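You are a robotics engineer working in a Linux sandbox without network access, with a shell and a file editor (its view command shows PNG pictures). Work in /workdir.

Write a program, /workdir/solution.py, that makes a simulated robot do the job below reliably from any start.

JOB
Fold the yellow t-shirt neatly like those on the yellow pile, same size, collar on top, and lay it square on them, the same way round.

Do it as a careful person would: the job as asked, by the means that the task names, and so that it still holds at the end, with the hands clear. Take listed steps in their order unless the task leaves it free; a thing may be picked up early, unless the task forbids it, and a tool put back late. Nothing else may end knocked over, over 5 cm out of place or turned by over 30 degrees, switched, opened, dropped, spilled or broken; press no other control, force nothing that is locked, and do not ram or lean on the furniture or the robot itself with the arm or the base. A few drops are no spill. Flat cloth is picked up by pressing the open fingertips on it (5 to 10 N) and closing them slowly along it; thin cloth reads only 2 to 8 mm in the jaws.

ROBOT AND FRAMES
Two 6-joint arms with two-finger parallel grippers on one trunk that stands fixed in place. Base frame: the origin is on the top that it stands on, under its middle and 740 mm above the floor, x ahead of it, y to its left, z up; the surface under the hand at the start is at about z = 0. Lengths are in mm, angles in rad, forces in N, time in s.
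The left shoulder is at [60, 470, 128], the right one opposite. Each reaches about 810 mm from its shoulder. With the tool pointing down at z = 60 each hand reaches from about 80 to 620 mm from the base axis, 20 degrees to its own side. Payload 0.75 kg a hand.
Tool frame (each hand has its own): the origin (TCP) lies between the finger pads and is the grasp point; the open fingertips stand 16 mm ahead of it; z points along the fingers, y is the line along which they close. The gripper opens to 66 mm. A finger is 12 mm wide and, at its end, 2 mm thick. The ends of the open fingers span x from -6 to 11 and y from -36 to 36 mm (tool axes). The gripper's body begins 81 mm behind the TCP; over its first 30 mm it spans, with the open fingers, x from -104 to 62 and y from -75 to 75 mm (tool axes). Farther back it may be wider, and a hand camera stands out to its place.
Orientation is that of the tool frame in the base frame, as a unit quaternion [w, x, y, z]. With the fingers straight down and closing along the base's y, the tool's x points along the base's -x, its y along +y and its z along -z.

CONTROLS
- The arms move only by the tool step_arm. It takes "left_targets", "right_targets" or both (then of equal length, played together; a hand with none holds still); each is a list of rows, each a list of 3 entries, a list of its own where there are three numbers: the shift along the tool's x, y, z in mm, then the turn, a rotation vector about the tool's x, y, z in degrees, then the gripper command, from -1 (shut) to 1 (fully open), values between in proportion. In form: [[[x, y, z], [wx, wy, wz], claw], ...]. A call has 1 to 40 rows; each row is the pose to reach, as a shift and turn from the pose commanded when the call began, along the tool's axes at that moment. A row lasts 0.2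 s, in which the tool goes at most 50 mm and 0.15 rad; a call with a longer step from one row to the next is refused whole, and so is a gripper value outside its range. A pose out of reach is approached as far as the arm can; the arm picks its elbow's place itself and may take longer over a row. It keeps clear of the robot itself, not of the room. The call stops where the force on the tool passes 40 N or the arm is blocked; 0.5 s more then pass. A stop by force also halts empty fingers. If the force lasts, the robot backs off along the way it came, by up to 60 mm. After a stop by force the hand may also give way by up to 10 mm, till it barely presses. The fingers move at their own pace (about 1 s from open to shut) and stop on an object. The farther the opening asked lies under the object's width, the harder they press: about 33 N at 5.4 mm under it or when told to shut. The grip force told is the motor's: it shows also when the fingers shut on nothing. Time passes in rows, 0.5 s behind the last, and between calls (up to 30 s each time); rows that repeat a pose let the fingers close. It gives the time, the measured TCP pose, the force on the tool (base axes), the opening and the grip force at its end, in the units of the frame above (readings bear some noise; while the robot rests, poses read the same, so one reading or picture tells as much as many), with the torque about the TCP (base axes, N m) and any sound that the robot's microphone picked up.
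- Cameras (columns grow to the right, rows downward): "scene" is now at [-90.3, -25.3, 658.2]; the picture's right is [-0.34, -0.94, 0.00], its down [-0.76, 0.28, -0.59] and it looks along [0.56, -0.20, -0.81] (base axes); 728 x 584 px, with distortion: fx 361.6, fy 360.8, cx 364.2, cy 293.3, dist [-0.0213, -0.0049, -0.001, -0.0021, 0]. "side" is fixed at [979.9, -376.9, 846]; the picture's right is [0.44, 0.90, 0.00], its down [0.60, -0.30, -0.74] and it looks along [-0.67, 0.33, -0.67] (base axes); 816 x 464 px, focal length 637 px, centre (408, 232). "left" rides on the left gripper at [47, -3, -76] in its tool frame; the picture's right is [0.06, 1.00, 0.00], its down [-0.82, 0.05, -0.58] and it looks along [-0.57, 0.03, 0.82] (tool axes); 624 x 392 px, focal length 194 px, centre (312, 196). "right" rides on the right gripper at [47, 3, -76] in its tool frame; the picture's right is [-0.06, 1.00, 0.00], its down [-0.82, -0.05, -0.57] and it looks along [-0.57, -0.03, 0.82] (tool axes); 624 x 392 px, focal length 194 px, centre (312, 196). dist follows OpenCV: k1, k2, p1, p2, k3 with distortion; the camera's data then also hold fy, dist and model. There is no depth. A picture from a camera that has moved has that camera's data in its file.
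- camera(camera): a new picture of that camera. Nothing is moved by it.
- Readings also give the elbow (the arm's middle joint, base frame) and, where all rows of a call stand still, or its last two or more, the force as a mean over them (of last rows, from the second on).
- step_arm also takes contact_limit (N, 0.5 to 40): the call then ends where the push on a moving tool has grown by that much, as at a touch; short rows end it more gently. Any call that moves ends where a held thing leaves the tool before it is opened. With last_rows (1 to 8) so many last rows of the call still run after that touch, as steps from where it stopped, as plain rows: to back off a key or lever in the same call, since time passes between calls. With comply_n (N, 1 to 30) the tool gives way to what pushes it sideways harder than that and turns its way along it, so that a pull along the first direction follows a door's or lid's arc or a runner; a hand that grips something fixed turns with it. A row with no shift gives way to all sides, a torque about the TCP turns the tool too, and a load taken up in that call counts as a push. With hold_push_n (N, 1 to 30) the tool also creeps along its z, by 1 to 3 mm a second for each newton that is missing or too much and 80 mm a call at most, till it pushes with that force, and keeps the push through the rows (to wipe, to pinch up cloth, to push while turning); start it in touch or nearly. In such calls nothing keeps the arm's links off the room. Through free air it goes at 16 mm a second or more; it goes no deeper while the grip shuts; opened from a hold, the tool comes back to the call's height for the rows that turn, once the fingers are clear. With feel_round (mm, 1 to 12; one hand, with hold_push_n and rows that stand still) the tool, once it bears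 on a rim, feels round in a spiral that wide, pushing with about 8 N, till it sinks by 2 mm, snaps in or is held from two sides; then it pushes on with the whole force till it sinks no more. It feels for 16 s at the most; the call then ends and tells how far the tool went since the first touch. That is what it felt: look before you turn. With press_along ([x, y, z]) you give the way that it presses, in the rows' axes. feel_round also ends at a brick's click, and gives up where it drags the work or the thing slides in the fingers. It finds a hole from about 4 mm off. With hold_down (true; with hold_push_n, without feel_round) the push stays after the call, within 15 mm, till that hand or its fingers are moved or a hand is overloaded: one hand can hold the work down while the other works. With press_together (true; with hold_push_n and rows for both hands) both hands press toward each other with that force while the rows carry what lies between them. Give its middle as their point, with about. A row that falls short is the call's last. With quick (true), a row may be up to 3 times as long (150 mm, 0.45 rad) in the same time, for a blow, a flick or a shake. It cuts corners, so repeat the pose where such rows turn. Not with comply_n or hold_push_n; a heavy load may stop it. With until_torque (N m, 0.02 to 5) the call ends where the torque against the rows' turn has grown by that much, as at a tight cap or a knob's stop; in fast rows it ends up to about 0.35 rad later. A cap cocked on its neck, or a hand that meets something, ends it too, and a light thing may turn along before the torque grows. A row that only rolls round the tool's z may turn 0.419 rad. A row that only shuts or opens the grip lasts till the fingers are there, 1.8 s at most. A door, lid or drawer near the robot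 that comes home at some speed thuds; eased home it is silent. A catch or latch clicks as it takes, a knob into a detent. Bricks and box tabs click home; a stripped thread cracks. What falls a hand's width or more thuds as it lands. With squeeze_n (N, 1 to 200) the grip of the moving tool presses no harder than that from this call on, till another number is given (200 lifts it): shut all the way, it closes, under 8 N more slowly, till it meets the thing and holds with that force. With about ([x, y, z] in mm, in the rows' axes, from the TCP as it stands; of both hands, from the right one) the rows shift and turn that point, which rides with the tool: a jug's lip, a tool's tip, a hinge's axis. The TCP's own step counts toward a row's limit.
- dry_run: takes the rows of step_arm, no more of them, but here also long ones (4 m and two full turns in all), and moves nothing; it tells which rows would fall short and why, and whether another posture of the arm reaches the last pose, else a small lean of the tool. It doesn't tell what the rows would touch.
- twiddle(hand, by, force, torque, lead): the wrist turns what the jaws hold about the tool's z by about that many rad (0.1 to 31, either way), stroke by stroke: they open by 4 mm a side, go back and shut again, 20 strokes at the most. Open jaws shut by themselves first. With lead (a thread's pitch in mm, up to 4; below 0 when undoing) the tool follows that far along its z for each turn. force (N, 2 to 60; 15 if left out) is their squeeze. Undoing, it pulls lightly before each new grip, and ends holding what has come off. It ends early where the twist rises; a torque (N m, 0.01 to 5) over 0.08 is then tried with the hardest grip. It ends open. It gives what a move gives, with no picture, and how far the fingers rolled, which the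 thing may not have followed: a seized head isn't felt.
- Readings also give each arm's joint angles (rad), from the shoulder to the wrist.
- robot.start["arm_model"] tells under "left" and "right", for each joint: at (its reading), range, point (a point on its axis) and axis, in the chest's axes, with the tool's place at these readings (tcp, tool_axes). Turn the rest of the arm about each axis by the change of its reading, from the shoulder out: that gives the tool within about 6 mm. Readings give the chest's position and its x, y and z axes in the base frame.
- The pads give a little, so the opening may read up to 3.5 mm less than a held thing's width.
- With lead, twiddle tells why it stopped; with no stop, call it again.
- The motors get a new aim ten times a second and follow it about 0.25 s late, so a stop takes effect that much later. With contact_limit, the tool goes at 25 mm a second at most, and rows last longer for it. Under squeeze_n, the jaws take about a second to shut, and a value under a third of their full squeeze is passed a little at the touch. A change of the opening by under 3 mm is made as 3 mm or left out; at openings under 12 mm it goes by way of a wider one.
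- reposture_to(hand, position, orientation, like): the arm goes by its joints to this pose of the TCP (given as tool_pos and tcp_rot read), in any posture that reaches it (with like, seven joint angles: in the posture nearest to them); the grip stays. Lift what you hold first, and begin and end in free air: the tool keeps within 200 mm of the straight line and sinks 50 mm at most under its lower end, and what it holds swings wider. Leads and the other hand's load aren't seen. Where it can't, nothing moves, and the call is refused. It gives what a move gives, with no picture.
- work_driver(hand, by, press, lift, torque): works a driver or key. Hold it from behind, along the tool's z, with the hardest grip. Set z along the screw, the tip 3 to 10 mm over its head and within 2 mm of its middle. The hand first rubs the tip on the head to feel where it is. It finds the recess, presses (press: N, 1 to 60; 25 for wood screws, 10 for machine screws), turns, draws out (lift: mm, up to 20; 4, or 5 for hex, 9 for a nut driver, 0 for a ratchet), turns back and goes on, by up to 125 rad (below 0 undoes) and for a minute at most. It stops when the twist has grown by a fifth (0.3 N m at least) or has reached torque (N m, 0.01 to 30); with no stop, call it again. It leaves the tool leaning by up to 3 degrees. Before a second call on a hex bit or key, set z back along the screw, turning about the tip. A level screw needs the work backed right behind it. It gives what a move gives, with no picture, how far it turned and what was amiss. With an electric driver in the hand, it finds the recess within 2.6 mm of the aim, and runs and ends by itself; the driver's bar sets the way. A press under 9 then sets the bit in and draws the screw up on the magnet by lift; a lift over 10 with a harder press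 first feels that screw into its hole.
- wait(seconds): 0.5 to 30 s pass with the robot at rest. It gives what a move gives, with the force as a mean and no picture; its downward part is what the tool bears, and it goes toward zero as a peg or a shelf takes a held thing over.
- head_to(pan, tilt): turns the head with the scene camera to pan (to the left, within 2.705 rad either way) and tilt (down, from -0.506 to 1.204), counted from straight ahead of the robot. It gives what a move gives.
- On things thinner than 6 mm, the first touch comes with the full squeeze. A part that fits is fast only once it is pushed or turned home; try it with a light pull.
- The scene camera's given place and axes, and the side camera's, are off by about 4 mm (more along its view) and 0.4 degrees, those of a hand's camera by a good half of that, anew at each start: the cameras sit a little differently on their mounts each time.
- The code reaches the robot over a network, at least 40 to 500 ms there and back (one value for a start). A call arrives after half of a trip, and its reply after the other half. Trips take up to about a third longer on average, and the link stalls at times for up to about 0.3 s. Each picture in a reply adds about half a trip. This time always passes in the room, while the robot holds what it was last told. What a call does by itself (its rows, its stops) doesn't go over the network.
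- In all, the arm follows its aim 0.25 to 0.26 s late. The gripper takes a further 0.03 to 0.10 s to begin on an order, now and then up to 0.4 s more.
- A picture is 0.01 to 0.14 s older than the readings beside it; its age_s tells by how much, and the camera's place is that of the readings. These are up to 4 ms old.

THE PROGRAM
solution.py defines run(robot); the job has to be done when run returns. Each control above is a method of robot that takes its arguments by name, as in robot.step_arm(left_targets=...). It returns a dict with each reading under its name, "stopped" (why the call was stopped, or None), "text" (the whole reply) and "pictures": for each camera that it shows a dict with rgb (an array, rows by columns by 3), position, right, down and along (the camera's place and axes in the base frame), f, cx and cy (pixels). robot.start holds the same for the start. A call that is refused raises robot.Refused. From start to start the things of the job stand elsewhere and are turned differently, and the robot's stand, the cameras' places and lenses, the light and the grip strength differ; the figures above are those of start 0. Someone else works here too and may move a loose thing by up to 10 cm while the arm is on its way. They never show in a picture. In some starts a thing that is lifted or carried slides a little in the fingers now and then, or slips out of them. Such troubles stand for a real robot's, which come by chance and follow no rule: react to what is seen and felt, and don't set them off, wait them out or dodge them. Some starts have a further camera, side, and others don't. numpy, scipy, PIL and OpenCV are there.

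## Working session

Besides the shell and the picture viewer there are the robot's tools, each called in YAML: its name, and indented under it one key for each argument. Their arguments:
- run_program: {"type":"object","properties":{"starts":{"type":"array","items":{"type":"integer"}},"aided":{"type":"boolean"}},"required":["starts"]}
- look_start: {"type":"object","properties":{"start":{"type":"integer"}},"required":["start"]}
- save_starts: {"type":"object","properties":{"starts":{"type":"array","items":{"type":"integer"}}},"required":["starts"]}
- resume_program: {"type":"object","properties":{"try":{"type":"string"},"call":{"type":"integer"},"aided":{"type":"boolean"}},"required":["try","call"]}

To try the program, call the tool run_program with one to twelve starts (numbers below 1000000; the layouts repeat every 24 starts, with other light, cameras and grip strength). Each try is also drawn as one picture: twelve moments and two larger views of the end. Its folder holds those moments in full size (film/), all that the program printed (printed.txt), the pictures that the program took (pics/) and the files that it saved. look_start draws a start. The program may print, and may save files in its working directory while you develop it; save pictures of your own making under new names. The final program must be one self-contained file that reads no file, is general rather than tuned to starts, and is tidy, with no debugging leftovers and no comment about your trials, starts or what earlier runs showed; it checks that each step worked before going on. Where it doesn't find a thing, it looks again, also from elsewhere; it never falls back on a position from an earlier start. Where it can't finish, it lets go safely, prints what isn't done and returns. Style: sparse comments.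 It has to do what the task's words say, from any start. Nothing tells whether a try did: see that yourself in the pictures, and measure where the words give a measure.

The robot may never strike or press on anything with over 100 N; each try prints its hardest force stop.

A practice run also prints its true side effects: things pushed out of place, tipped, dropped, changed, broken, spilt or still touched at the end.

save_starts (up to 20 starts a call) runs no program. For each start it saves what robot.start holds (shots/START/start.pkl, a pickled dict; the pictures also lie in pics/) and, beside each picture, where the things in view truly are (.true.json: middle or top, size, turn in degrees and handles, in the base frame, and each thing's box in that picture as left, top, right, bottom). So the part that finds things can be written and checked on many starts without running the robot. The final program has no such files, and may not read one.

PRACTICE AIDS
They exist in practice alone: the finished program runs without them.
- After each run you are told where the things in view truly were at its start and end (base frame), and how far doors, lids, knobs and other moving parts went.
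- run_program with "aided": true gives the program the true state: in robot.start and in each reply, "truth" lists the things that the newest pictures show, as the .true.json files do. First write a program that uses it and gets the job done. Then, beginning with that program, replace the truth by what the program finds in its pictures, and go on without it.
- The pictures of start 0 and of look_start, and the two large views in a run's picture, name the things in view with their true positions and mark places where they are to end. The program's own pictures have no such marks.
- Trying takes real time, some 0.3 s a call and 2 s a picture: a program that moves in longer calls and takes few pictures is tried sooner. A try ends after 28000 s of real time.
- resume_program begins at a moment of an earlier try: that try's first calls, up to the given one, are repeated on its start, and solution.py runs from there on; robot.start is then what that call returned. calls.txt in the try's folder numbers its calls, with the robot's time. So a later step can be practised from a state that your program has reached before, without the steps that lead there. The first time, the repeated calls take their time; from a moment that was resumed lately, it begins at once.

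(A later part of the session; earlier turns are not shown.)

View /workdir/tmp/a.png

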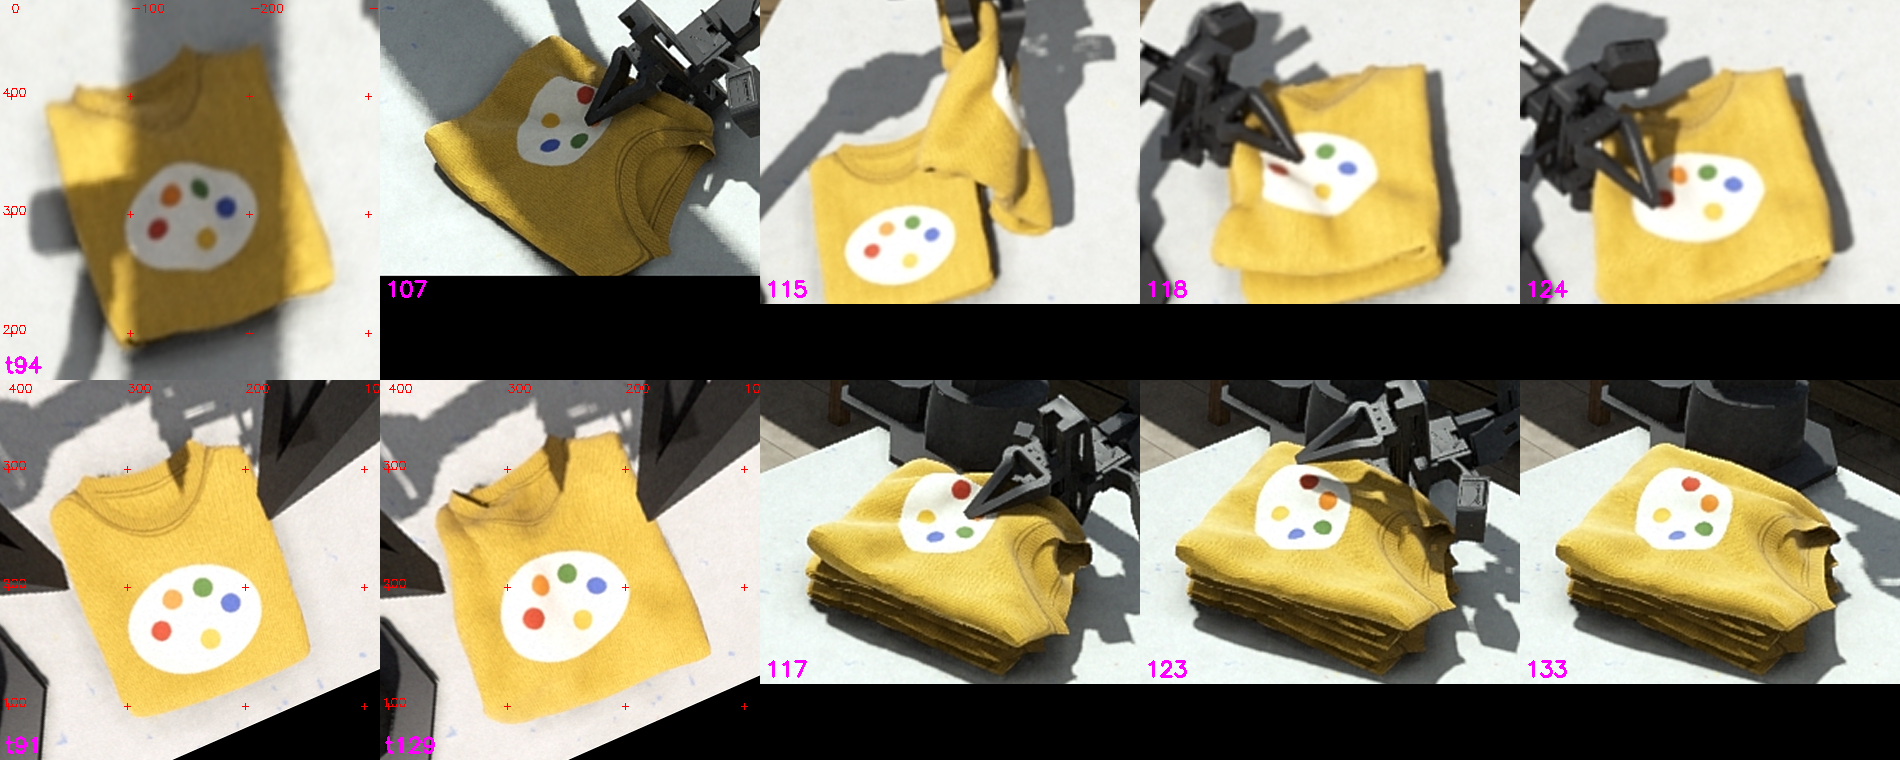

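```bash
cd /workdir && wc -l dev/m_*.py && cat dev/m_task.py
```

```text
  191 dev/m_motion.py
  325 dev/m_task.py
  204 dev/m_vision.py
  720 total


HEAD_POSES = [(0.15, 1.0), (0.5, 0.95), (-0.2, 0.95), (0.15, 0.8)]
PILE_TOP = 42.0
PRINT_TO_MIDDLE = 42.0
CROSS_FOLD = 210.0
WIDTH = 184.0
BENCH_YAW = 70.0
PINCH_GAP = 54.0
THICKNESS = 29.0
CLAMP_DEPTH = 76.0
HAND_CAMERA = np.array([47.0, 0.0, -92.0])

# Hand poses over the flat shirt: along, across, height, yaw, pitch, roll.
SIGHTINGS = [(210, 122, 150, -90, 10, 0), (110, 45, 120, -15, -15, -50), (170, 90, 160, 75, -20, 0)]
# Paths of a side fold: how far the fold line is taken outward, its height, and the hands' tilt.
FIRST_SIDE = [(-75, 135, 5), (-140, 168, 10), (-100, 135, 15), (-55, 100, 20), (-15, 55, 20), (35, 12, 20)]
SECOND_SIDE = [(-90, 140, 5), (-185, 164, 15), (-170, 136, 25), (-130, 100, 30), (-77, 56, 32), (-22, 18, 32)]
# The arc onto the pile: offset and height as shares of the hanging width, and the hand's tilt.
LAYING = [(-1.18, 1.4, 0), (-1.02, 0.94, -5), (-0.57, 0.61, -5), (-0.11, 0.28, 0)]
# Shift and turn against the drag of the finger that leaves from under the shirt.
SWEEP_ALLOWANCE = (7.0, -9.0, -6.0)


class Job:
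    def __init__(self, robot):
        self.robot = robot
        self.arms = Arms(robot)
        self.head = self.view = self.pile = self.pile_edge = None
        self.camera_shift = np.zeros(3)

    def picture(self, head=None):
        if head not in (None, self.head):
            self.robot.head_to(pan=head[0], tilt=head[1])
            self.head = head
        camera = self.robot.camera(camera='scene')['pictures']['scene']
        return {**camera, 'position': camera['position'] + self.camera_shift}

    def find_pile(self, camera):
        for patch in patches(camera, PILE_TOP):
            if patch.motif is None or not 26000 < patch.area < 56000:
                continue
            if self.pile is None or np.linalg.norm(patch.middle - self.pile.origin) < 140:
                self.pile = fit_print(camera, PILE_TOP, patch.motif).moved(PRINT_TO_MIDDLE)
                self.pile_edge = patch.points[:, 1].min()
                log('pile', self.pile, patch.box(self.pile.yaw), self.pile_edge) #D
                return True
        return False

    def look(self, height, thickness):
        """Finds the pile anew and gives the shirt, whose edges lie at height and whose print at thickness."""
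        for head in HEAD_POSES:
            self.view = self.picture(head)
            if not self.find_pile(self.view):
                continue
            for patch in patches(self.view, height):
                if np.linalg.norm(patch.middle - self.pile.origin) > 130 and patch.motif is not None:
                    eye = self.view['position']
                    patch.motif += (eye[:2] - patch.motif) * (thickness - height) / (eye[2] - height)
                    return patch
        raise Trouble('the shirt or the pile was not found')

    def park(self, hands=SIDE):
        ways = {}
        for hand in hands:
            tip, rest = self.arms.aim[hand][0], np.array([290, 300 * SIDE[hand], 290])
            ways[hand] = [(at(tip, max(110, tip[2])), None, None), (at((tip + rest) / 2, max(220, tip[2])), None, None),
                          (rest, facing(), 36)]
        self.arms.move(ways, 200)

    def hover(self, grips, gap, height=22):
        """Brings the hands just over their spots and makes sure that the cloth is still there."""
        self.arms.move({hand: [(at(spot, height + 65), rot, gap), (at(spot, height), rot, gap)]
                        for hand, (spot, rot) in grips.items()}, 180)
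        if cloth_moved(self.view, self.picture(), np.mean([spot for spot, _ in grips.values()], axis=0)):
            raise Trouble('the cloth was moved')

    def press(self, grips, force, level=-6.0):
        arms = self.arms
        rest = {hand: arms.push(hand) for hand in grips}
        depth = dict.fromkeys(grips, level)
        todo = list(grips)
        while todo:
            arms.move({hand: [(at(grips[hand][0], depth[hand]), None, None)] for hand in todo}, 50)
            lack = {hand: force + rest[hand] - arms.push(hand) for hand in grips}
            todo = [hand for hand in grips if lack[hand] > 2 and depth[hand] > level - 16]
            for hand in todo:
                depth[hand] -= float(np.clip(1.3 * lack[hand], 3, 10))

    def pinch(self, grips, force, thickness):
        arms = self.arms
        self.hover(grips, PINCH_GAP)
        self.press(grips, force)
        arms.move({hand: [(None, None, 0)] for hand in grips}, rows=2)
        arms.move({hand: [(at(spot, 40), None, 0)] for hand, (spot, _) in grips.items()}, 120)
        if min(map(arms.opening, grips)) < thickness:
            arms.move({hand: [(at(spot, -4), None, 0), (None, None, PINCH_GAP + 8)]
                       for hand, (spot, _) in grips.items()}, rows=6)
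            raise Trouble('the fingers missed some of the cloth')

    def carry(self, grips, stations, speed=120.0, gap=0):
        """Takes the hands through (frame, height, tilt) stations; grips places them in each."""
        ways = {}
        for frame, height, tilt in stations:
            for hand, (spot, rot) in grips(frame, tilt).items():
                ways.setdefault(hand, []).append((at(spot, height), rot, gap))
        self.arms.move(ways, speed)
        if min(map(self.arms.opening, ways)) < 1:
            raise Trouble('the cloth slipped from the fingers')

    def flat_shirt(self):
        patch = self.look(3, 3)
        shirt, match = fit_shirt(patch)
        log('shirt', shirt, match) #D
        if match < 0.6:
            raise Trouble('the shirt does not lie spread out')
        return shirt, patch

    def calibrate(self):
        """Looks at the flat shirt with both hands, to make the arms and the scene camera agree."""
        shirt, patch = self.flat_shirt()
        distance = edge_distance(patch.cells & yellow_map(self.view, 3))
        sightings = []
        for along, across, height, yaw, pitch, roll in SIGHTINGS:
            self.arms.move({hand: [(at(shirt(along, across * side), height),
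                                    facing(shirt.yaw + yaw * side, pitch, roll * side), PINCH_GAP)]
                            for hand, side in SIDE.items()})
            for hand in SIDE:
                seen = locate_hand(self.arms.picture(hand), *self.arms.pose(hand), distance)
                if seen:
                    sightings.append((hand, self.arms.reading(hand), seen))
        self.park()
        if cloth_moved(self.view, self.picture(), patch.middle):
            raise Trouble('the shirt was moved')
        offsets, scene_error = fit_offsets(sightings)
        log('seen', len(sightings), offsets, scene_error) #D
        self.camera_shift -= scene_error
        for hand in SIDE:
            self.arms.correct(hand, offsets[hand])

    def fold_hem(self):
        """Lifts the shirt by its cross fold, turns it and lays it down with the hem half underneath."""
        def grips(frame, tilt=0.0):
            swing = turn(at(frame.axes[1], 0), -tilt)
            return {hand: (frame(0, 122 * side), swing @ facing(frame.yaw - 90 * side, 10))
                    for hand, side in SIDE.items()}

        line = self.flat_shirt()[0].moved(CROSS_FOLD)
        bench = Frame((295, np.clip(self.pile_edge - 285, -200, -70)), BENCH_YAW)
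        top = bench.moved(245)
        self.pinch(grips(line), 11, 1.2)
        self.carry(grips, [(Frame((line.origin + top.origin) / 2, line.yaw), 235, 10)])
        self.carry(grips, [(line.toward(top, 0.7), 240, 15), (top, 225, 20)], 150)
        self.carry(grips, [(bench.moved(215), 180, 20), (bench.moved(160), 150, 20), (bench.moved(90), 85, 20)])
        self.carry(grips, [(bench.moved(25), 12, 20)])
        self.carry(grips, [(bench.moved(25), 12, 20)], gap=30)
        self.carry(grips, [(bench, 32, 20), (bench.moved(15), 80, 10)], gap=30)
        self.park()
        _, low, high = self.measure(0)
        if high[0] - low[0] > 265:
            raise Trouble('the hem did not go under')

    def measure(self, sides_folded):
        """The frame at the middle of the cross fold, and the cloth's extent in it."""
        patch = self.look(10, 10 + 9 * sides_folded)
        fold = fit_folded(patch, BENCH_YAW)
        log('fold', fold, fold.local(patch.motif), prof(fold, patch, (15, 80, 170))) #D
        return fold, *np.percentile(fold.local(patch.points), [0.5, 99.5], axis=0)

    def fold_side(self, side, points):
        """Lifts one side by its fold line and lays it down with the flap and sleeve underneath."""
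        def grips(frame, tilt=0.0):
            return {'left': (frame(164), facing(frame.yaw, -18, -side * tilt)),
                    'right': (frame(28), facing(frame.yaw, 22, -side * tilt))}

        def path(*points):
            return [(line.moved(0, side * out), height, tilt) for out, height, tilt in points]

        fold, _, high = self.measure(side < 0)
        line = fold.moved(0, WIDTH / 2 - 1 if side > 0 else np.clip(high[1] - WIDTH - 6, -102, -90))
        self.pinch(grips(line), 13, 4.0)
        self.carry(grips, path(*points[:2]))
        for point in points[2:]:
            self.carry(grips, path(point), 100)
        end, low, tilt = points[-1]
        self.carry(grips, path((end, low + 2, tilt)), gap=28)
        self.carry(grips, path((end + 30, low + 22, 20), (end + 30, 80, 10)), gap=28)
        self.park()
        _, low, high = self.measure(1 + (side < 0))
        if max(side * low[1], side * high[1]) > WIDTH / 2 + 28:
            raise Trouble('a side did not go under')

    def bundle(self):
        patch = self.look(14, THICKNESS)
        box, size = patch.box(fit_print(self.view, THICKNESS, patch.motif).yaw)
        log('bundle', box, size, box.local(patch.motif), prof(box, patch, (-90, 0, 80))) #D
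        return box, size

    def slide(self):
        """Slides and turns the folded shirt to where the left hand has room at its left edge."""
        for _ in range(4):
            bundle, _ = self.bundle()
            goal = Frame((315, np.clip(self.pile_edge - 270, -190, -20)), 15)
            if np.linalg.norm(bundle.origin - goal.origin) < 30 and abs(bundle.yaw - goal.yaw) < 10:
                return
            grips = {'right': (bundle.origin, facing(bundle.yaw))}
            self.hover(grips, 62, 35)
            self.press(grips, 9, -1.0)
            level = self.arms.aim['right'][0][2]
            self.arms.move({'right': [(at(goal.origin, level), facing(goal.yaw), None)]}, rows=14)
            self.park(['right'])
        raise Trouble('the shirt did not slide along')

    def scoop(self, way, far_edge):
        """Slips one finger under the shirt and shuts; way stands at the clamp and heads out through the edge."""
        def lower_finger(out, height):
            return at(way(out), height) + 34 * up, rot, 66

        arms = self.arms
        rot = facing(way.yaw - 90, 0, -57)
        up = rot[:, 1] * np.sign(rot[2, 1])
        hold = {'right': (far_edge(0, 30), facing(far_edge.yaw + 90, 25))}
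        arms.move({'left': [lower_finger(CLAMP_DEPTH + 25, 110), lower_finger(CLAMP_DEPTH + 22, 14)]}, 180)
        self.hover(hold, 62, 35)
        self.press(hold, 4, 2.0)
        for level in (-3, -9, -15, -21):
            arms.move({'left': [lower_finger(CLAMP_DEPTH + 22, level)]}, 25)
            table = (arms.tip('left') - 34 * up)[2]
            if table > level + 7:
                break
        log('table', table) #D
        arms.move({'left': [lower_finger(CLAMP_DEPTH + 12, table - 7)]}, 25)
        arms.move({'left': [lower_finger(CLAMP_DEPTH, table - 9), lower_finger(-4, table - 9)]}, 40)
        arms.move({'left': [(at(way.origin, table + 13), rot, 0)]}, 50, rows=6)
        self.park(['right'])
        if arms.opening('left') < 4.5:
            arms.move({'left': [lower_finger(0, table - 2), lower_finger(CLAMP_DEPTH + 25, table - 2)]}, 60, rows=6)
            raise Trouble('the fingers missed the folded shirt')

    def stack(self):
        below = self.print_from_above(PILE_TOP)
        self.park(['left'])
        bundle, size = self.bundle()
        skew = np.clip(self.pile.yaw + 5, 25, 36)
        self.scoop(bundle.moved(4, size[1] / 2 - CLAMP_DEPTH * np.cos(np.radians(skew)), 90 - skew),
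                   bundle.moved(0, -size[1] / 2))
        self.lay(bundle, size[1], skew)
        above = self.print_from_above(PILE_TOP + 30)
        log('RESULT', below.local(above.origin), above.yaw - below.yaw) #D
        self.park(['left'])

    def lay(self, bundle, width, skew):
        """Hangs the shirt from its left side and lays it across the pile, right edge first."""
        def grips(frame, tilt):
            return {'left': (frame.origin, facing(frame.yaw, -skew, -tilt))}

        start = Frame(self.arms.tip('left')[:2], bundle.yaw)
        clamp = bundle.local(start.origin)
        log('clamp', clamp) #D
        drop = clamp[1] + width / 2
        self.carry(grips, [(start.moved(0, -30), 55, 40), (start.moved(0, -75), PILE_TOP + 1.4 * drop, 5)], 100)
        self.find_pile(self.picture())
        end = self.pile.moved(*SWEEP_ALLOWANCE).moved(*clamp)
        arc = [(end.moved(0, across * drop), PILE_TOP + height * drop, tilt) for across, height, tilt in LAYING]
        self.carry(grips, arc[:1], 130)
        self.carry(grips, arc[1:] + [(end, PILE_TOP + 16, 65)], 100)
        self.carry(grips, [(end, PILE_TOP + 33, 65)], 100, 44)

        # The near left corner lands curled under; the lower finger pushes it out before it withdraws.
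        corner = end.moved(-60, 19)
        base = shoulder('left')[:2] - corner.origin
        clear = heading(base) - np.degrees(np.arcsin(min(1, 185 / np.linalg.norm(base))))
        skew = max(35, corner.yaw + 90 - (clear + 90) % 360 + 90)
        out = Frame(corner(*(unit(90 - skew) * (68 / np.cos(np.radians(skew)) + 15))), corner.yaw)
        self.carry(grips, [(corner, PILE_TOP + 33, 65)], 70, 44)
        self.carry(grips, [(out, PILE_TOP + 33, 65)], 70, 44)

    def print_from_above(self, height):
        """The topmost print in the pile's frame, seen by the hand camera, where thickness does not shift it."""
        rot = facing(self.pile.yaw, -10)
        tip = at(self.pile(-PRINT_TO_MIDDLE), height + 250) - rot @ HAND_CAMERA
        self.arms.move({'left': [(tip + [20, 20, 40], rot, 66), (tip, rot, 66)]})
        camera = self.arms.picture('left')
        for patch in patches(camera, height):
            if patch.motif is not None and np.linalg.norm(patch.motif - self.pile.origin) < 130:
                seen = fit_print(camera, height, patch.motif)
                log('above', self.pile.local(seen.origin), seen.yaw - self.pile.yaw) #D
                return Frame(self.pile.local(seen.origin), seen.yaw - self.pile.yaw)
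        raise Trouble('no print shows on the pile')

    def let_go(self):
        arms = self.arms
        held = [hand for hand in SIDE if arms.aim[hand][2] == 0 and arms.opening(hand) > 1]
        if held:
            arms.move({hand: [(at(arms.aim[hand][0], min(arms.aim[hand][0][2], PILE_TOP + 25)), None, 0), (None, None, 50)]
                       for hand in held}, 80, rows=6)
        self.park()

    def attempt(self, step, *details):
        for last in (False, False, True):
            try:
                return step(*details)
            except Trouble:
                self.let_go()
                if last:
                    raise

    def work(self):
        self.park()
        for name, step, details in (('finding the shirt', self.calibrate, ()),
                                    ('folding the hem under', self.fold_hem, ()),
                                    ('folding the left side', self.fold_side, (1, FIRST_SIDE)),
                                    ('folding the right side', self.fold_side, (-1, SECOND_SIDE)),
                                    ('making room beside the shirt', self.slide, ()),
                                    ('laying the shirt on the pile', self.stack, ())):
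            try:
                self.attempt(step, *details)
            except Trouble as trouble:
                print(f'Not done: {name}, and what follows it; {trouble}.')
                return
        print('The shirt lies folded on the pile.')


def run(robot):
    Job(robot).work()
```

```bash
cd /workdir && cat dev/m_motion.py
```

```text
import re

import cv2
import numpy as np
from scipy import ndimage, optimize
from scipy.spatial.transform import Rotation

SIDE = {'left': 1, 'right': -1}
DOWN = np.diag([-1.0, 1.0, -1.0])
TIP = 16.0
UPPER_ARM, FOREARM, HAND = 305.94, 300.0, 216.0
REACH, WRIST_BEND = 570.0, 119.0


class Trouble(Exception):
    """A step did not work."""


def unit(degrees):
    return np.array([np.cos(np.radians(degrees)), np.sin(np.radians(degrees))])


def heading(vector):
    return float(np.degrees(np.arctan2(vector[1], vector[0])))


def at(xy, z):
    return np.array([xy[0], xy[1], z], float)


def turn(axis, degrees):
    return Rotation.from_rotvec(np.asarray(axis) / np.linalg.norm(axis) * degrees, degrees=True).as_matrix()


def facing(yaw=0.0, pitch=0.0, roll=0.0):
    """Fingers down, then tips swung ahead by pitch and left by roll, all turned by yaw."""
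    return Rotation.from_euler('ZXY', [yaw, roll, -pitch], degrees=True).as_matrix() @ DOWN


def shoulder(hand):
    return np.array([60.0, 470.0 * SIDE[hand], 128.0])


def wrist(hand, tip, rot):
    return tip - HAND * rot[:, 2] - shoulder(hand)


def arm_angles(arm):
    """Waist, shoulder and elbow angles for a wrist at this offset from the shoulder."""
    elbow = np.arccos(np.clip((arm @ arm - UPPER_ARM ** 2 - FOREARM ** 2) / (2 * UPPER_ARM * FOREARM), -1, 1))
    inner = np.arctan2(FOREARM * np.sin(elbow), UPPER_ARM + FOREARM * np.cos(elbow))
    return np.array([np.arctan2(arm[1], arm[0]), np.arctan2(np.hypot(*arm[:2]), arm[2]) - inner, elbow])


def forearm(angles):
    upper = Rotation.from_euler('ZY', angles[:2]).as_matrix()
    lower = Rotation.from_euler('ZY', [angles[0], angles[1] + angles[2]]).as_matrix()
    return UPPER_ARM * upper[:, 2] + FOREARM * lower[:, 2], lower


def bent(hand, tip, rot, degrees):
    """The pose after the six joints have turned further by so much."""
    angles = arm_angles(wrist(hand, tip, rot))
    angles = np.r_[angles, Rotation.from_matrix(forearm(angles)[1].T @ rot).as_euler('ZYZ')] + np.radians(degrees)
    arm, lower = forearm(angles[:3])
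    rot = lower @ Rotation.from_euler('ZYZ', angles[3:]).as_matrix()
    return shoulder(hand) + arm + HAND * rot[:, 2], rot


def leaned(hand, tip, rot):
    """The orientation nearest to rot in which arm and wrist reach tip."""
    for _ in range(60):
        arm = wrist(hand, tip, rot)
        along = forearm(arm_angles(arm))[1][:, 2]
        over = np.linalg.norm(arm) - REACH
        if over > 0:
            rot = turn(np.cross(rot[:, 2], arm), min(1.2, 0.3 * over + 0.03)) @ rot
        elif along @ rot[:, 2] < np.cos(np.radians(WRIST_BEND)):
            rot = turn(np.cross(rot[:, 2], along), 0.5) @ rot
        else:
            break
    return rot


class Arms:
    """Moves the fingertips through base-frame waypoints (tip, orientation, opening)."""

    def __init__(self, robot):
        self.robot = robot
        self.reply = robot.start
        self.aim, self.sent, self.sense = {}, {}, {}
        self.offsets = {hand: np.zeros(6) for hand in SIDE}
        for hand in SIDE:
            self.adopt(hand, self.opening(hand))

    def adopt(self, hand, opening):
        self.sent[hand] = self.reading(hand)
        self.aim[hand] = (*self.pose(hand), opening)
        self.sense[hand] = np.zeros(3)

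    def correct(self, hand, offsets):
        self.aim[hand] = (*bent(hand, *self.aim[hand][:2], offsets - self.offsets[hand]), self.aim[hand][2])
        self.offsets[hand] = offsets

    def reading(self, hand):
        rot = Rotation.from_quat(np.roll(self.reply[hand + '_tcp_rot'], -1)).as_matrix()
        return np.array(self.reply[hand + '_tool_pos']) + TIP * rot[:, 2], rot

    def pose(self, hand):
        return bent(hand, *self.reading(hand), self.offsets[hand])

    def tip(self, hand):
        return self.pose(hand)[0]

    def push(self, hand):
        return self.reply[hand + '_contact_force'][2]

    def opening(self, hand):
        return self.reply[hand + '_opening']

    def picture(self, hand):
        camera = self.robot.camera(camera=hand)['pictures'][hand]
        (read_tip, read_rot), (tip, rot) = self.reading(hand), self.pose(hand)
        change = rot @ read_rot.T
        return {**camera, 'position': tip + change @ (camera['position'] - read_tip),
                **{axis: change @ camera[axis] for axis in ('right', 'down', 'along')}}

    def lead(self, hand, tip, rot):
        """The pose to command so that the soft joints, which trail their motion, come to this one."""
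        arm = wrist(hand, tip, rot)
        angles = arm_angles(arm)
        change = angles - arm_angles(wrist(hand, *self.aim[hand][:2]))
        sense = self.sense[hand] = np.clip(self.sense[hand] + np.clip(change / 0.012, -1, 1), -1, 1)
        load = (np.hypot(*arm[:2]) / 550) ** 2
        ahead = sense * [0.2, 0.45 + 0.7 * load, 0.45] - [0, 0.15 + 0.7 * load, 0]
        return bent(hand, tip, rot, np.r_[ahead, 0, 0, 0] - self.offsets[hand])

    def sample(self, ways, speed, rows):
        path, legs = {hand: [] for hand in ways}, []
        here = {hand: self.aim[hand] for hand in ways}
        for leg, points in enumerate(zip(*ways.values())):
            there = {hand: [old if new is None else new for old, new in zip(here[hand], point)]
                     for hand, point in zip(ways, points)}
            spin = {hand: Rotation.from_matrix(here[hand][1].T @ there[hand][1]).as_rotvec() for hand in ways}
            count = max(rows, *(int(np.ceil(max(np.linalg.norm(there[hand][0] - here[hand][0]) / (0.2 * speed),
                                                np.linalg.norm(spin[hand]) / 0.125))) for hand in ways))
            for hand in ways:
                (tip0, rot0, gap0), (tip1, _, gap1) = here[hand], there[hand]
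                for part in np.arange(1, count + 1) / count:
                    tip = tip0 + part * (tip1 - tip0)
                    rot = rot0 @ Rotation.from_rotvec(part * spin[hand]).as_matrix()
                    path[hand].append((tip, leaned(hand, tip, rot), gap0 + part * (gap1 - gap0)))
            here = there
            legs += [leg] * count
        return path, legs

    def move(self, ways, speed=150.0, rows=1, resume=True):
        """None in a waypoint keeps that entry; each leg takes at least so many rows."""
        path, legs = self.sample(ways, speed, rows)
        for first in range(0, len(legs), 40):
            why = self.play({hand: [self.row(hand, aim, start) for aim in path[hand][first:first + 40]]
                             for hand, start in list(self.sent.items()) if hand in ways})
            if not why:
                continue
            for hand in SIDE if self.reply['stopped'] else ways:
                self.adopt(hand, self.aim[hand][2])
            # Joint friction reads as force, so a stop in free air gets one slower try.
            row = re.search(r'row (\d+).*force', why)
            if not (resume and row and all(self.tip(hand)[2] > 45 for hand in ways)):
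                raise Trouble(f'a move ended early ({why})')
            leg = legs[min(first + int(row[1]), len(legs)) - 1]
            return self.move({hand: way[leg:] for hand, way in ways.items()}, speed / 3, rows, False)

    def row(self, hand, aim, start):
        tip0, rot0 = start
        tip, rot = self.sent[hand] = self.lead(hand, *aim[:2])
        self.aim[hand] = aim
        return [(rot0.T @ (tip - tip0 - TIP * (rot - rot0)[:, 2])).tolist(),
                Rotation.from_matrix(rot0.T @ rot).as_rotvec(degrees=True).tolist(),
                float(np.clip(aim[2] / 33 - 1, -1, 1))]

    def play(self, targets):
        """Runs the rows and tells why they ended early, if they did."""
        steps = np.concatenate([np.diff([[[0] * 3] * 2] + [row[:2] for row in rows], axis=0)
                                for rows in targets.values()])
        options = {'quick': True} if (np.linalg.norm(steps, axis=2) > [49.5, 8.5]).any() else {}
        try:
            self.reply = self.robot.step_arm(**{hand + '_targets': rows for hand, rows in targets.items()}, **options)
        except self.robot.Refused as refusal:
            return str(refusal)
        return self.reply['stopped'] or next((key for key in self.reply if 'out of reach' in key), None)
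```

```bash
cd /workdir && cat dev/m_vision.py; cat dev/dbg.py; cat dev/full.py; cat dev/mk.sh; cat dev/lg.sh
```

```text
CELL = 2.0
DOTS_SLANT = 2.3
LOOSEST = np.array([30.0, 30.0, 25.0, 12.0, 12.0, 12.0])
GRID = np.stack(np.meshgrid(np.arange(-40, 760, CELL), np.arange(-900, 900, CELL), indexing='ij'), -1)

# Half the outline of a flat t-shirt: distance from the hem, distance from the middle line.
HALF_OUTLINE = np.array([[0, 0], [0, 165], [264, 166], [252, 204], [342, 257], [391, 171], [424, 95], [434, 68],
                         [447, 55], [435, 30], [432, 0]], float)


class Frame:
    """A place and a heading on the table."""

    def __init__(self, origin, yaw):
        self.origin, self.yaw = np.array(origin, float), float(yaw)
        self.axes = np.array([unit(yaw), unit(yaw + 90)])

    def __call__(self, along, across=0.0):
        return self.origin + np.array([along, across]) @ self.axes

    def local(self, points):
        return (points - self.origin) @ self.axes.T

    def moved(self, along, across=0.0, spin=0.0):
        return Frame(self(along, across), self.yaw + spin)

    def toward(self, other, part):
        return Frame(self.origin + part * (other.origin - self.origin), self.yaw + part * (other.yaw - self.yaw))


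def project(camera, points):
    rays = points - np.asarray(camera['position'])
    depth = np.maximum(rays @ np.asarray(camera['along']), 1.0)
    x, y = rays @ np.asarray(camera['right']) / depth, rays @ np.asarray(camera['down']) / depth
    k1, k2, p1, p2, k3 = camera.get('dist', np.zeros(5))
    r = np.minimum(x * x + y * y, 3.0)
    gain = 1 + k1 * r + k2 * r ** 2 + k3 * r ** 3
    x, y = x * gain + 2 * p1 * x * y + p2 * (r + 2 * x * x), y * gain + p1 * (r + 2 * y * y) + 2 * p2 * x * y
    return np.stack([camera['cx'] + camera['f'] * x, camera['cy'] + camera.get('fy', camera['f']) * y], -1) - 0.5


def top_view(camera, height):
    """Red, green and blue of the grid's cells, laid at this height."""
    pixels = project(camera, np.dstack([GRID, np.full(GRID.shape[:2], height)])).astype(np.float32)
    smooth = cv2.GaussianBlur(np.asarray(camera['rgb'], np.float32), (0, 0), 0.6)
    return cv2.split(cv2.remap(smooth, pixels, None, cv2.INTER_LINEAR))


def is_yellow(red, green, blue):
    return ndimage.binary_opening(np.minimum(red, green) - blue > 0.32 * (red + 8))


def yellow_map(camera, height):
    return is_yellow(*top_view(camera, height))


def edge_distance(cells):
    """A function that tells how far points lie outside these cells."""
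    outside = ndimage.distance_transform_edt(~cells) - ndimage.distance_transform_edt(cells) + cells - 0.5
    return lambda points: CELL * ndimage.map_coordinates(outside, ((points - GRID[0, 0]) / CELL).T, order=1,
                                                         mode='nearest')


class Patch:
    """One piece of yellow cloth as seen from above."""

    def __init__(self, cells):
        self.cells = ndimage.binary_fill_holes(cells)
        self.points = GRID[self.cells]
        self.area = len(self.points) * CELL ** 2
        self.middle = self.points.mean(0)
        self.edge = GRID[self.cells & ~ndimage.binary_erosion(self.cells)]
        holes, count = ndimage.label(ndimage.binary_fill_holes(self.cells & ~cells))
        motif = max((GRID[holes == k + 1] for k in range(count)), key=len, default=[])
        self.motif = motif.mean(0) if len(motif) * CELL ** 2 > 3000 else None

    def box(self, yaw, spread=25):
        """The tightest rectangle turned about like yaw: its centred frame and its length and width."""
        best = None
        for angle in yaw + np.arange(-spread, spread + 0.1, 0.5):
            frame = Frame(self.middle, angle)
            low, high = np.percentile(frame.local(self.points[::3]), [2, 98], axis=0)
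            if best is None or np.prod(high - low) < best[0]:
                best = np.prod(high - low), Frame(frame(*(low + high) / 2), angle), (high - low) / 0.96
        return best[1:]


def patches(camera, height):
    """The yellow pieces in view, largest first; pieces that touch are parted at their neck."""
    cells = yellow_map(camera, height)
    parts, count = ndimage.label(ndimage.binary_fill_holes(cells))
    found = []
    for k in np.flatnonzero(np.bincount(parts.ravel())[1:] * CELL ** 2 > 15000) + 1:
        depth = ndimage.distance_transform_edt(parts == k) * CELL
        cores, count = ndimage.label(depth > 65)
        if count > 1:
            owner = cores[tuple(ndimage.distance_transform_edt(cores == 0, return_indices=True)[1])]
            found += [Patch(cells & (parts == k) & (owner == j + 1)) for j in range(count)]
        else:
            found.append(Patch(cells & (parts == k)))
    return sorted(found, key=lambda patch: -patch.area)


def outline_points():
    half = np.concatenate([np.linspace(a, b, int(np.linalg.norm(b - a) / 8) + 1, endpoint=False)
                           for a, b in zip(HALF_OUTLINE, HALF_OUTLINE[1:])])
    return np.vstack([half, half * [1, -1]])


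def fit_shirt(patch):
    """The frame at the middle of the hem, and the share of the outline that matches a flat shirt."""
    def misfit(pose):
        return distance(pose[:2] + model @ Frame(pose[:2], pose[2]).axes)

    model, distance = outline_points(), edge_distance(patch.cells)
    guesses = [Frame(patch.middle, yaw).moved(-230) for yaw in (-30, 0, 30)]
    fits = [optimize.least_squares(misfit, [*guess.origin, guess.yaw], loss='soft_l1', f_scale=3.0,
                                   x_scale=[4, 4, 1], max_nfev=40) for guess in guesses]
    best = min(fits, key=lambda fit: fit.cost)
    return Frame(best.x[:2], (best.x[2] + 180) % 360 - 180), float(np.mean(np.abs(best.fun) < 10))


def fit_folded(patch, yaw):
    """The frame at the middle of the cross fold, from that fold's edge and the print on the chest."""
    box, _ = patch.box(yaw)
    frame = Frame(patch.motif, box.yaw if abs(box.yaw - yaw) < 15 else yaw)
    for _ in range(2):
        edge = frame.local(patch.edge)
        edge = edge[(edge[:, 0] < -40) & (edge[:, 1] > max(-140, edge[:, 1].min() + 35))
                    & (edge[:, 1] < min(140, edge[:, 1].max() - 35))]
        if len(edge) < 30:
            raise Trouble('the cross fold does not show')
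        slope, offset = np.polyfit(edge[:, 1], edge[:, 0], 1)
        frame = frame.moved(0, 0, -np.degrees(np.arctan(slope)))
    return frame.moved(offset)


def fit_print(camera, height, middle):
    """The frame of the print on the chest; its red and blue dots lie across the shirt."""
    near = np.linalg.norm(GRID - middle, axis=2) < 46
    red, green, blue = (channel[near] + 8 for channel in top_view(camera, height))
    dots = []
    for score in (red + 0.5 * blue - 1.5 * green) / red, (blue - np.maximum(red, green)) / blue:
        close = np.linalg.norm(GRID[near] - GRID[near][score.argmax()], axis=1) < 14
        dots.append(np.average(GRID[near][close], 0, np.maximum(score[close] - 0.5 * score.max(), 1e-9)))
    return Frame(middle, heading((dots[0] - dots[1]) @ [[0, -1], [1, 0]]) - DOTS_SLANT)


def edge_rays(camera):
    """Lines of sight from a hand camera to the cloth's edges, but for those against fingers and arms."""
    red, green, blue = cv2.split(cv2.GaussianBlur(np.asarray(camera['rgb'], np.float32), (0, 0), 0.8))
    cloth = is_yellow(red, green, blue)
    bright = ndimage.minimum_filter(red, 7) > 0.55 * ndimage.maximum_filter(red, 7)
    rows, columns = np.nonzero(cloth & ~ndimage.binary_erosion(cloth, border_value=1) & bright)
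    x, y = (columns + 0.5 - camera['cx']) / camera['f'], (rows + 0.5 - camera['cy']) / camera['f']
    rays = np.outer(x, camera['right']) + np.outer(y, camera['down']) + camera['along']
    rays /= np.linalg.norm(rays, axis=1, keepdims=True)
    return rays[((np.abs(x) < 0.24 + 0.3 * y) | (y < 0.15 * np.abs(x) - 0.3)) & (rays[:, 2] < -0.4)]


def locate_hand(camera, tip, rot, distance):
    """The pose in which the hand's camera sees the flat shirt's edges where the scene camera does."""
    def misfit(error):
        change = Rotation.from_rotvec(error[3:], degrees=True)
        eye, lines = tip + error[:3] + change.apply(camera['position'] - tip), change.apply(rays)
        spots = eye[:2] + lines[:, :2] * (3 - eye[2]) / np.minimum(lines[:, 2:], -0.05)
        return (distance(spots) - 0.5) * -rays[:, 2]

    rays, error = edge_rays(camera), np.zeros(6)
    if len(rays) < 250:
        return None
    rays = rays[np.abs(misfit(error)) < 45]
    for scale in (12, 4, 1.5):
        error = optimize.least_squares(lambda guess: np.r_[misfit(guess), 0.3 * guess], error, loss='cauchy',
                                       f_scale=scale, bounds=(-LOOSEST, LOOSEST), max_nfev=30).x
    if np.sum(np.abs(misfit(error)) < 2.5) < max(250, 0.7 * len(rays)):
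        return None
    return tip + error[:3], Rotation.from_rotvec(error[3:], degrees=True).as_matrix() @ rot


def fit_offsets(sightings):
    """Joint offsets and the scene camera's error that turn each (hand, read pose) into its seen pose."""
    def split(values):
        return dict(zip(SIDE, values[2:].reshape(2, 9) * ([1.5] * 3 + [3.0] * 6))), at(6 * values[:2], 0)

    def misfit(values):
        arms, scene = split(values)
        errors = [values]
        for hand, read, (seen_tip, seen_rot) in sightings:
            tip, rot = bent(hand, *read, arms[hand][:6])
            errors += [(tip + rot @ arms[hand][6:] + scene - seen_tip) / 2, (tip - read[0]) / 12,
                       Rotation.from_matrix(rot.T @ seen_rot).as_rotvec(degrees=True) / 0.5]
        return np.concatenate(errors)

    arms, scene = split(optimize.least_squares(misfit, np.zeros(20), loss='soft_l1', f_scale=1.5).x)
    return {hand: values[:6] for hand, values in arms.items()}, scene


def cloth_moved(before, now, near):
    """Whether yellow shows round this place where there was none; arms can only hide it."""
    fresh = yellow_map(now, 10) & ~ndimage.binary_dilation(ndimage.binary_fill_holes(yellow_map(before, 10)), iterations=3)
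    return np.sum(np.linalg.norm(GRID[fresh] - near, axis=1) < 330) * CELL ** 2 > 700


import time, json, sys
T0=time.time(); LOG=open('log.txt','w'); HOV=open('hover.txt','w'); CAMS={}
np.set_printoptions(precision=1,suppress=True)
def log(*a): print(*a,file=LOG,flush=True)
Frame.__repr__=lambda s:f'<{s.origin} {s.yaw:.1f}>'
_play=Arms.play
def play(s,hands):
    f=sys._getframe(2)
    while f.f_code.co_name in ('carry','move'): f=f.f_back
    tag=f.f_code.co_name
    try: why=_play(s,hands)
    finally:
        r=s.reply
        log(f"{tag} t{r['t']:.1f} w{time.time()-T0:.0f}",*[f"| {h[0]} {s.aim[h][0].round().astype(int)} e{(s.tip(h)-s.aim[h][0]).round().astype(int)} F{np.round(r[h+'_contact_force']).astype(int)} op {r[h+'_opening']} {r[h+'_gripper_force']:.0f}" for h in hands],r['stopped'] or '')
        extra=[l for l in r['text'].split('\n') if not l.startswith(('t:','left_','right_','chest','head','truth')) and 'allow a turn' not in l]
        if extra: log('   ',extra)
        for t in r.get('truth',[]):
            if t['name']=='yellow t-shirt':
                q=np.array(t['own_corners']+[t['neck']]).astype(int)
                if np.abs(q-getattr(s,'lastq',0)).max()>3: log('      T',q.tolist(),t['top_z']); s.lastq=q
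    for c in CAMS.get(tag,()):
        try: s.robot.camera(camera=c)
        except s.robot.Refused: pass
    if why: log('WHY',why)
    return why
Arms.play=play
_picture=Job.picture
def picture(s,*a,**k):
    c=_picture(s,*a,**k); s.n=getattr(s,'n',0)+1
    import pickle; pickle.dump((sys._getframe(1).f_code.co_name,c,{h:s.arms.pose(h)+(s.arms.opening(h),) for h in SIDE}),open(f'view{s.n:02d}.pkl','wb'))
    return c
Job.picture=picture
def resumed(robot,cal=None):
    if 'left_tool_pos' not in robot.start: robot.start=robot.wait(seconds=0.5)
    J=Job(robot); A=J.arms
    if cal: J.camera_shift[:2]=-np.array(cal[2]); A.correct('left',np.array(cal[0])); A.correct('right',np.array(cal[1]))
    for h,k in SIDE.items():
        p=np.array([290,300.*k,290])
        if np.linalg.norm(A.tip(h)-p)<25:
            A.aim[h]=(p,facing(),A.aim[h][2]); A.sense[h]=np.array([0,0,-1.]); A.sent[h]=A.lead(h,p,facing())
    return J
_ti=Trouble.__init__
def ti(s,*a): log('TROUBLE',*a); _ti(s,*a)
Trouble.__init__=ti
def prof(s,p,us):
    L=s.local(p.points); return [(u,int(L[abs(L[:,0]-u)<8,1].min(initial=0)),int(L[abs(L[:,0]-u)<8,1].max(initial=0))) for u in us],'u',[(v,int(L[abs(L[:,1]-v)<8,0].min(initial=999)),int(L[abs(L[:,1]-v)<8,0].max(initial=0))) for v in (-70,0,70)]
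def side(robot):
    try: robot.camera(camera='side')
    except robot.Refused: pass
def final(J):
    c=J.picture(); side(J.robot); p=min(patches(c,PILE_TOP+18),key=lambda p:np.linalg.norm(p.middle-J.pile.origin)); b,sz=p.box(J.pile.yaw)
    log('FINAL',J.pile.local(b.origin),b.yaw-J.pile.yaw,sz,None if p.motif is None else J.pile.local(p.motif),prof(J.pile,p,(-90,0,80)))
def run(robot):
    J=Job(robot); CAMS.update(park=['side'],lay=['side','scene']); J.work()
    try: final(J)
    except Exception as e: log('nofinal',e)
cd /workdir; cat dev/m_motion.py dev/m_vision.py dev/m_task.py dev/dbg.py dev/$1.py > solution.py; python3 -m py_compile solution.py
# lg.sh RUNDIRPREFIX [grep -E pattern to keep]
d=$(ls -d /workdir/runs/$1* | head -1); date; cat $d/log.txt | grep -v "stops so far" | grep -E "${2:-.}" | sed 's/  */ /g; s/\[ /[/g; s/, /,/g' | cut -c1-170
```

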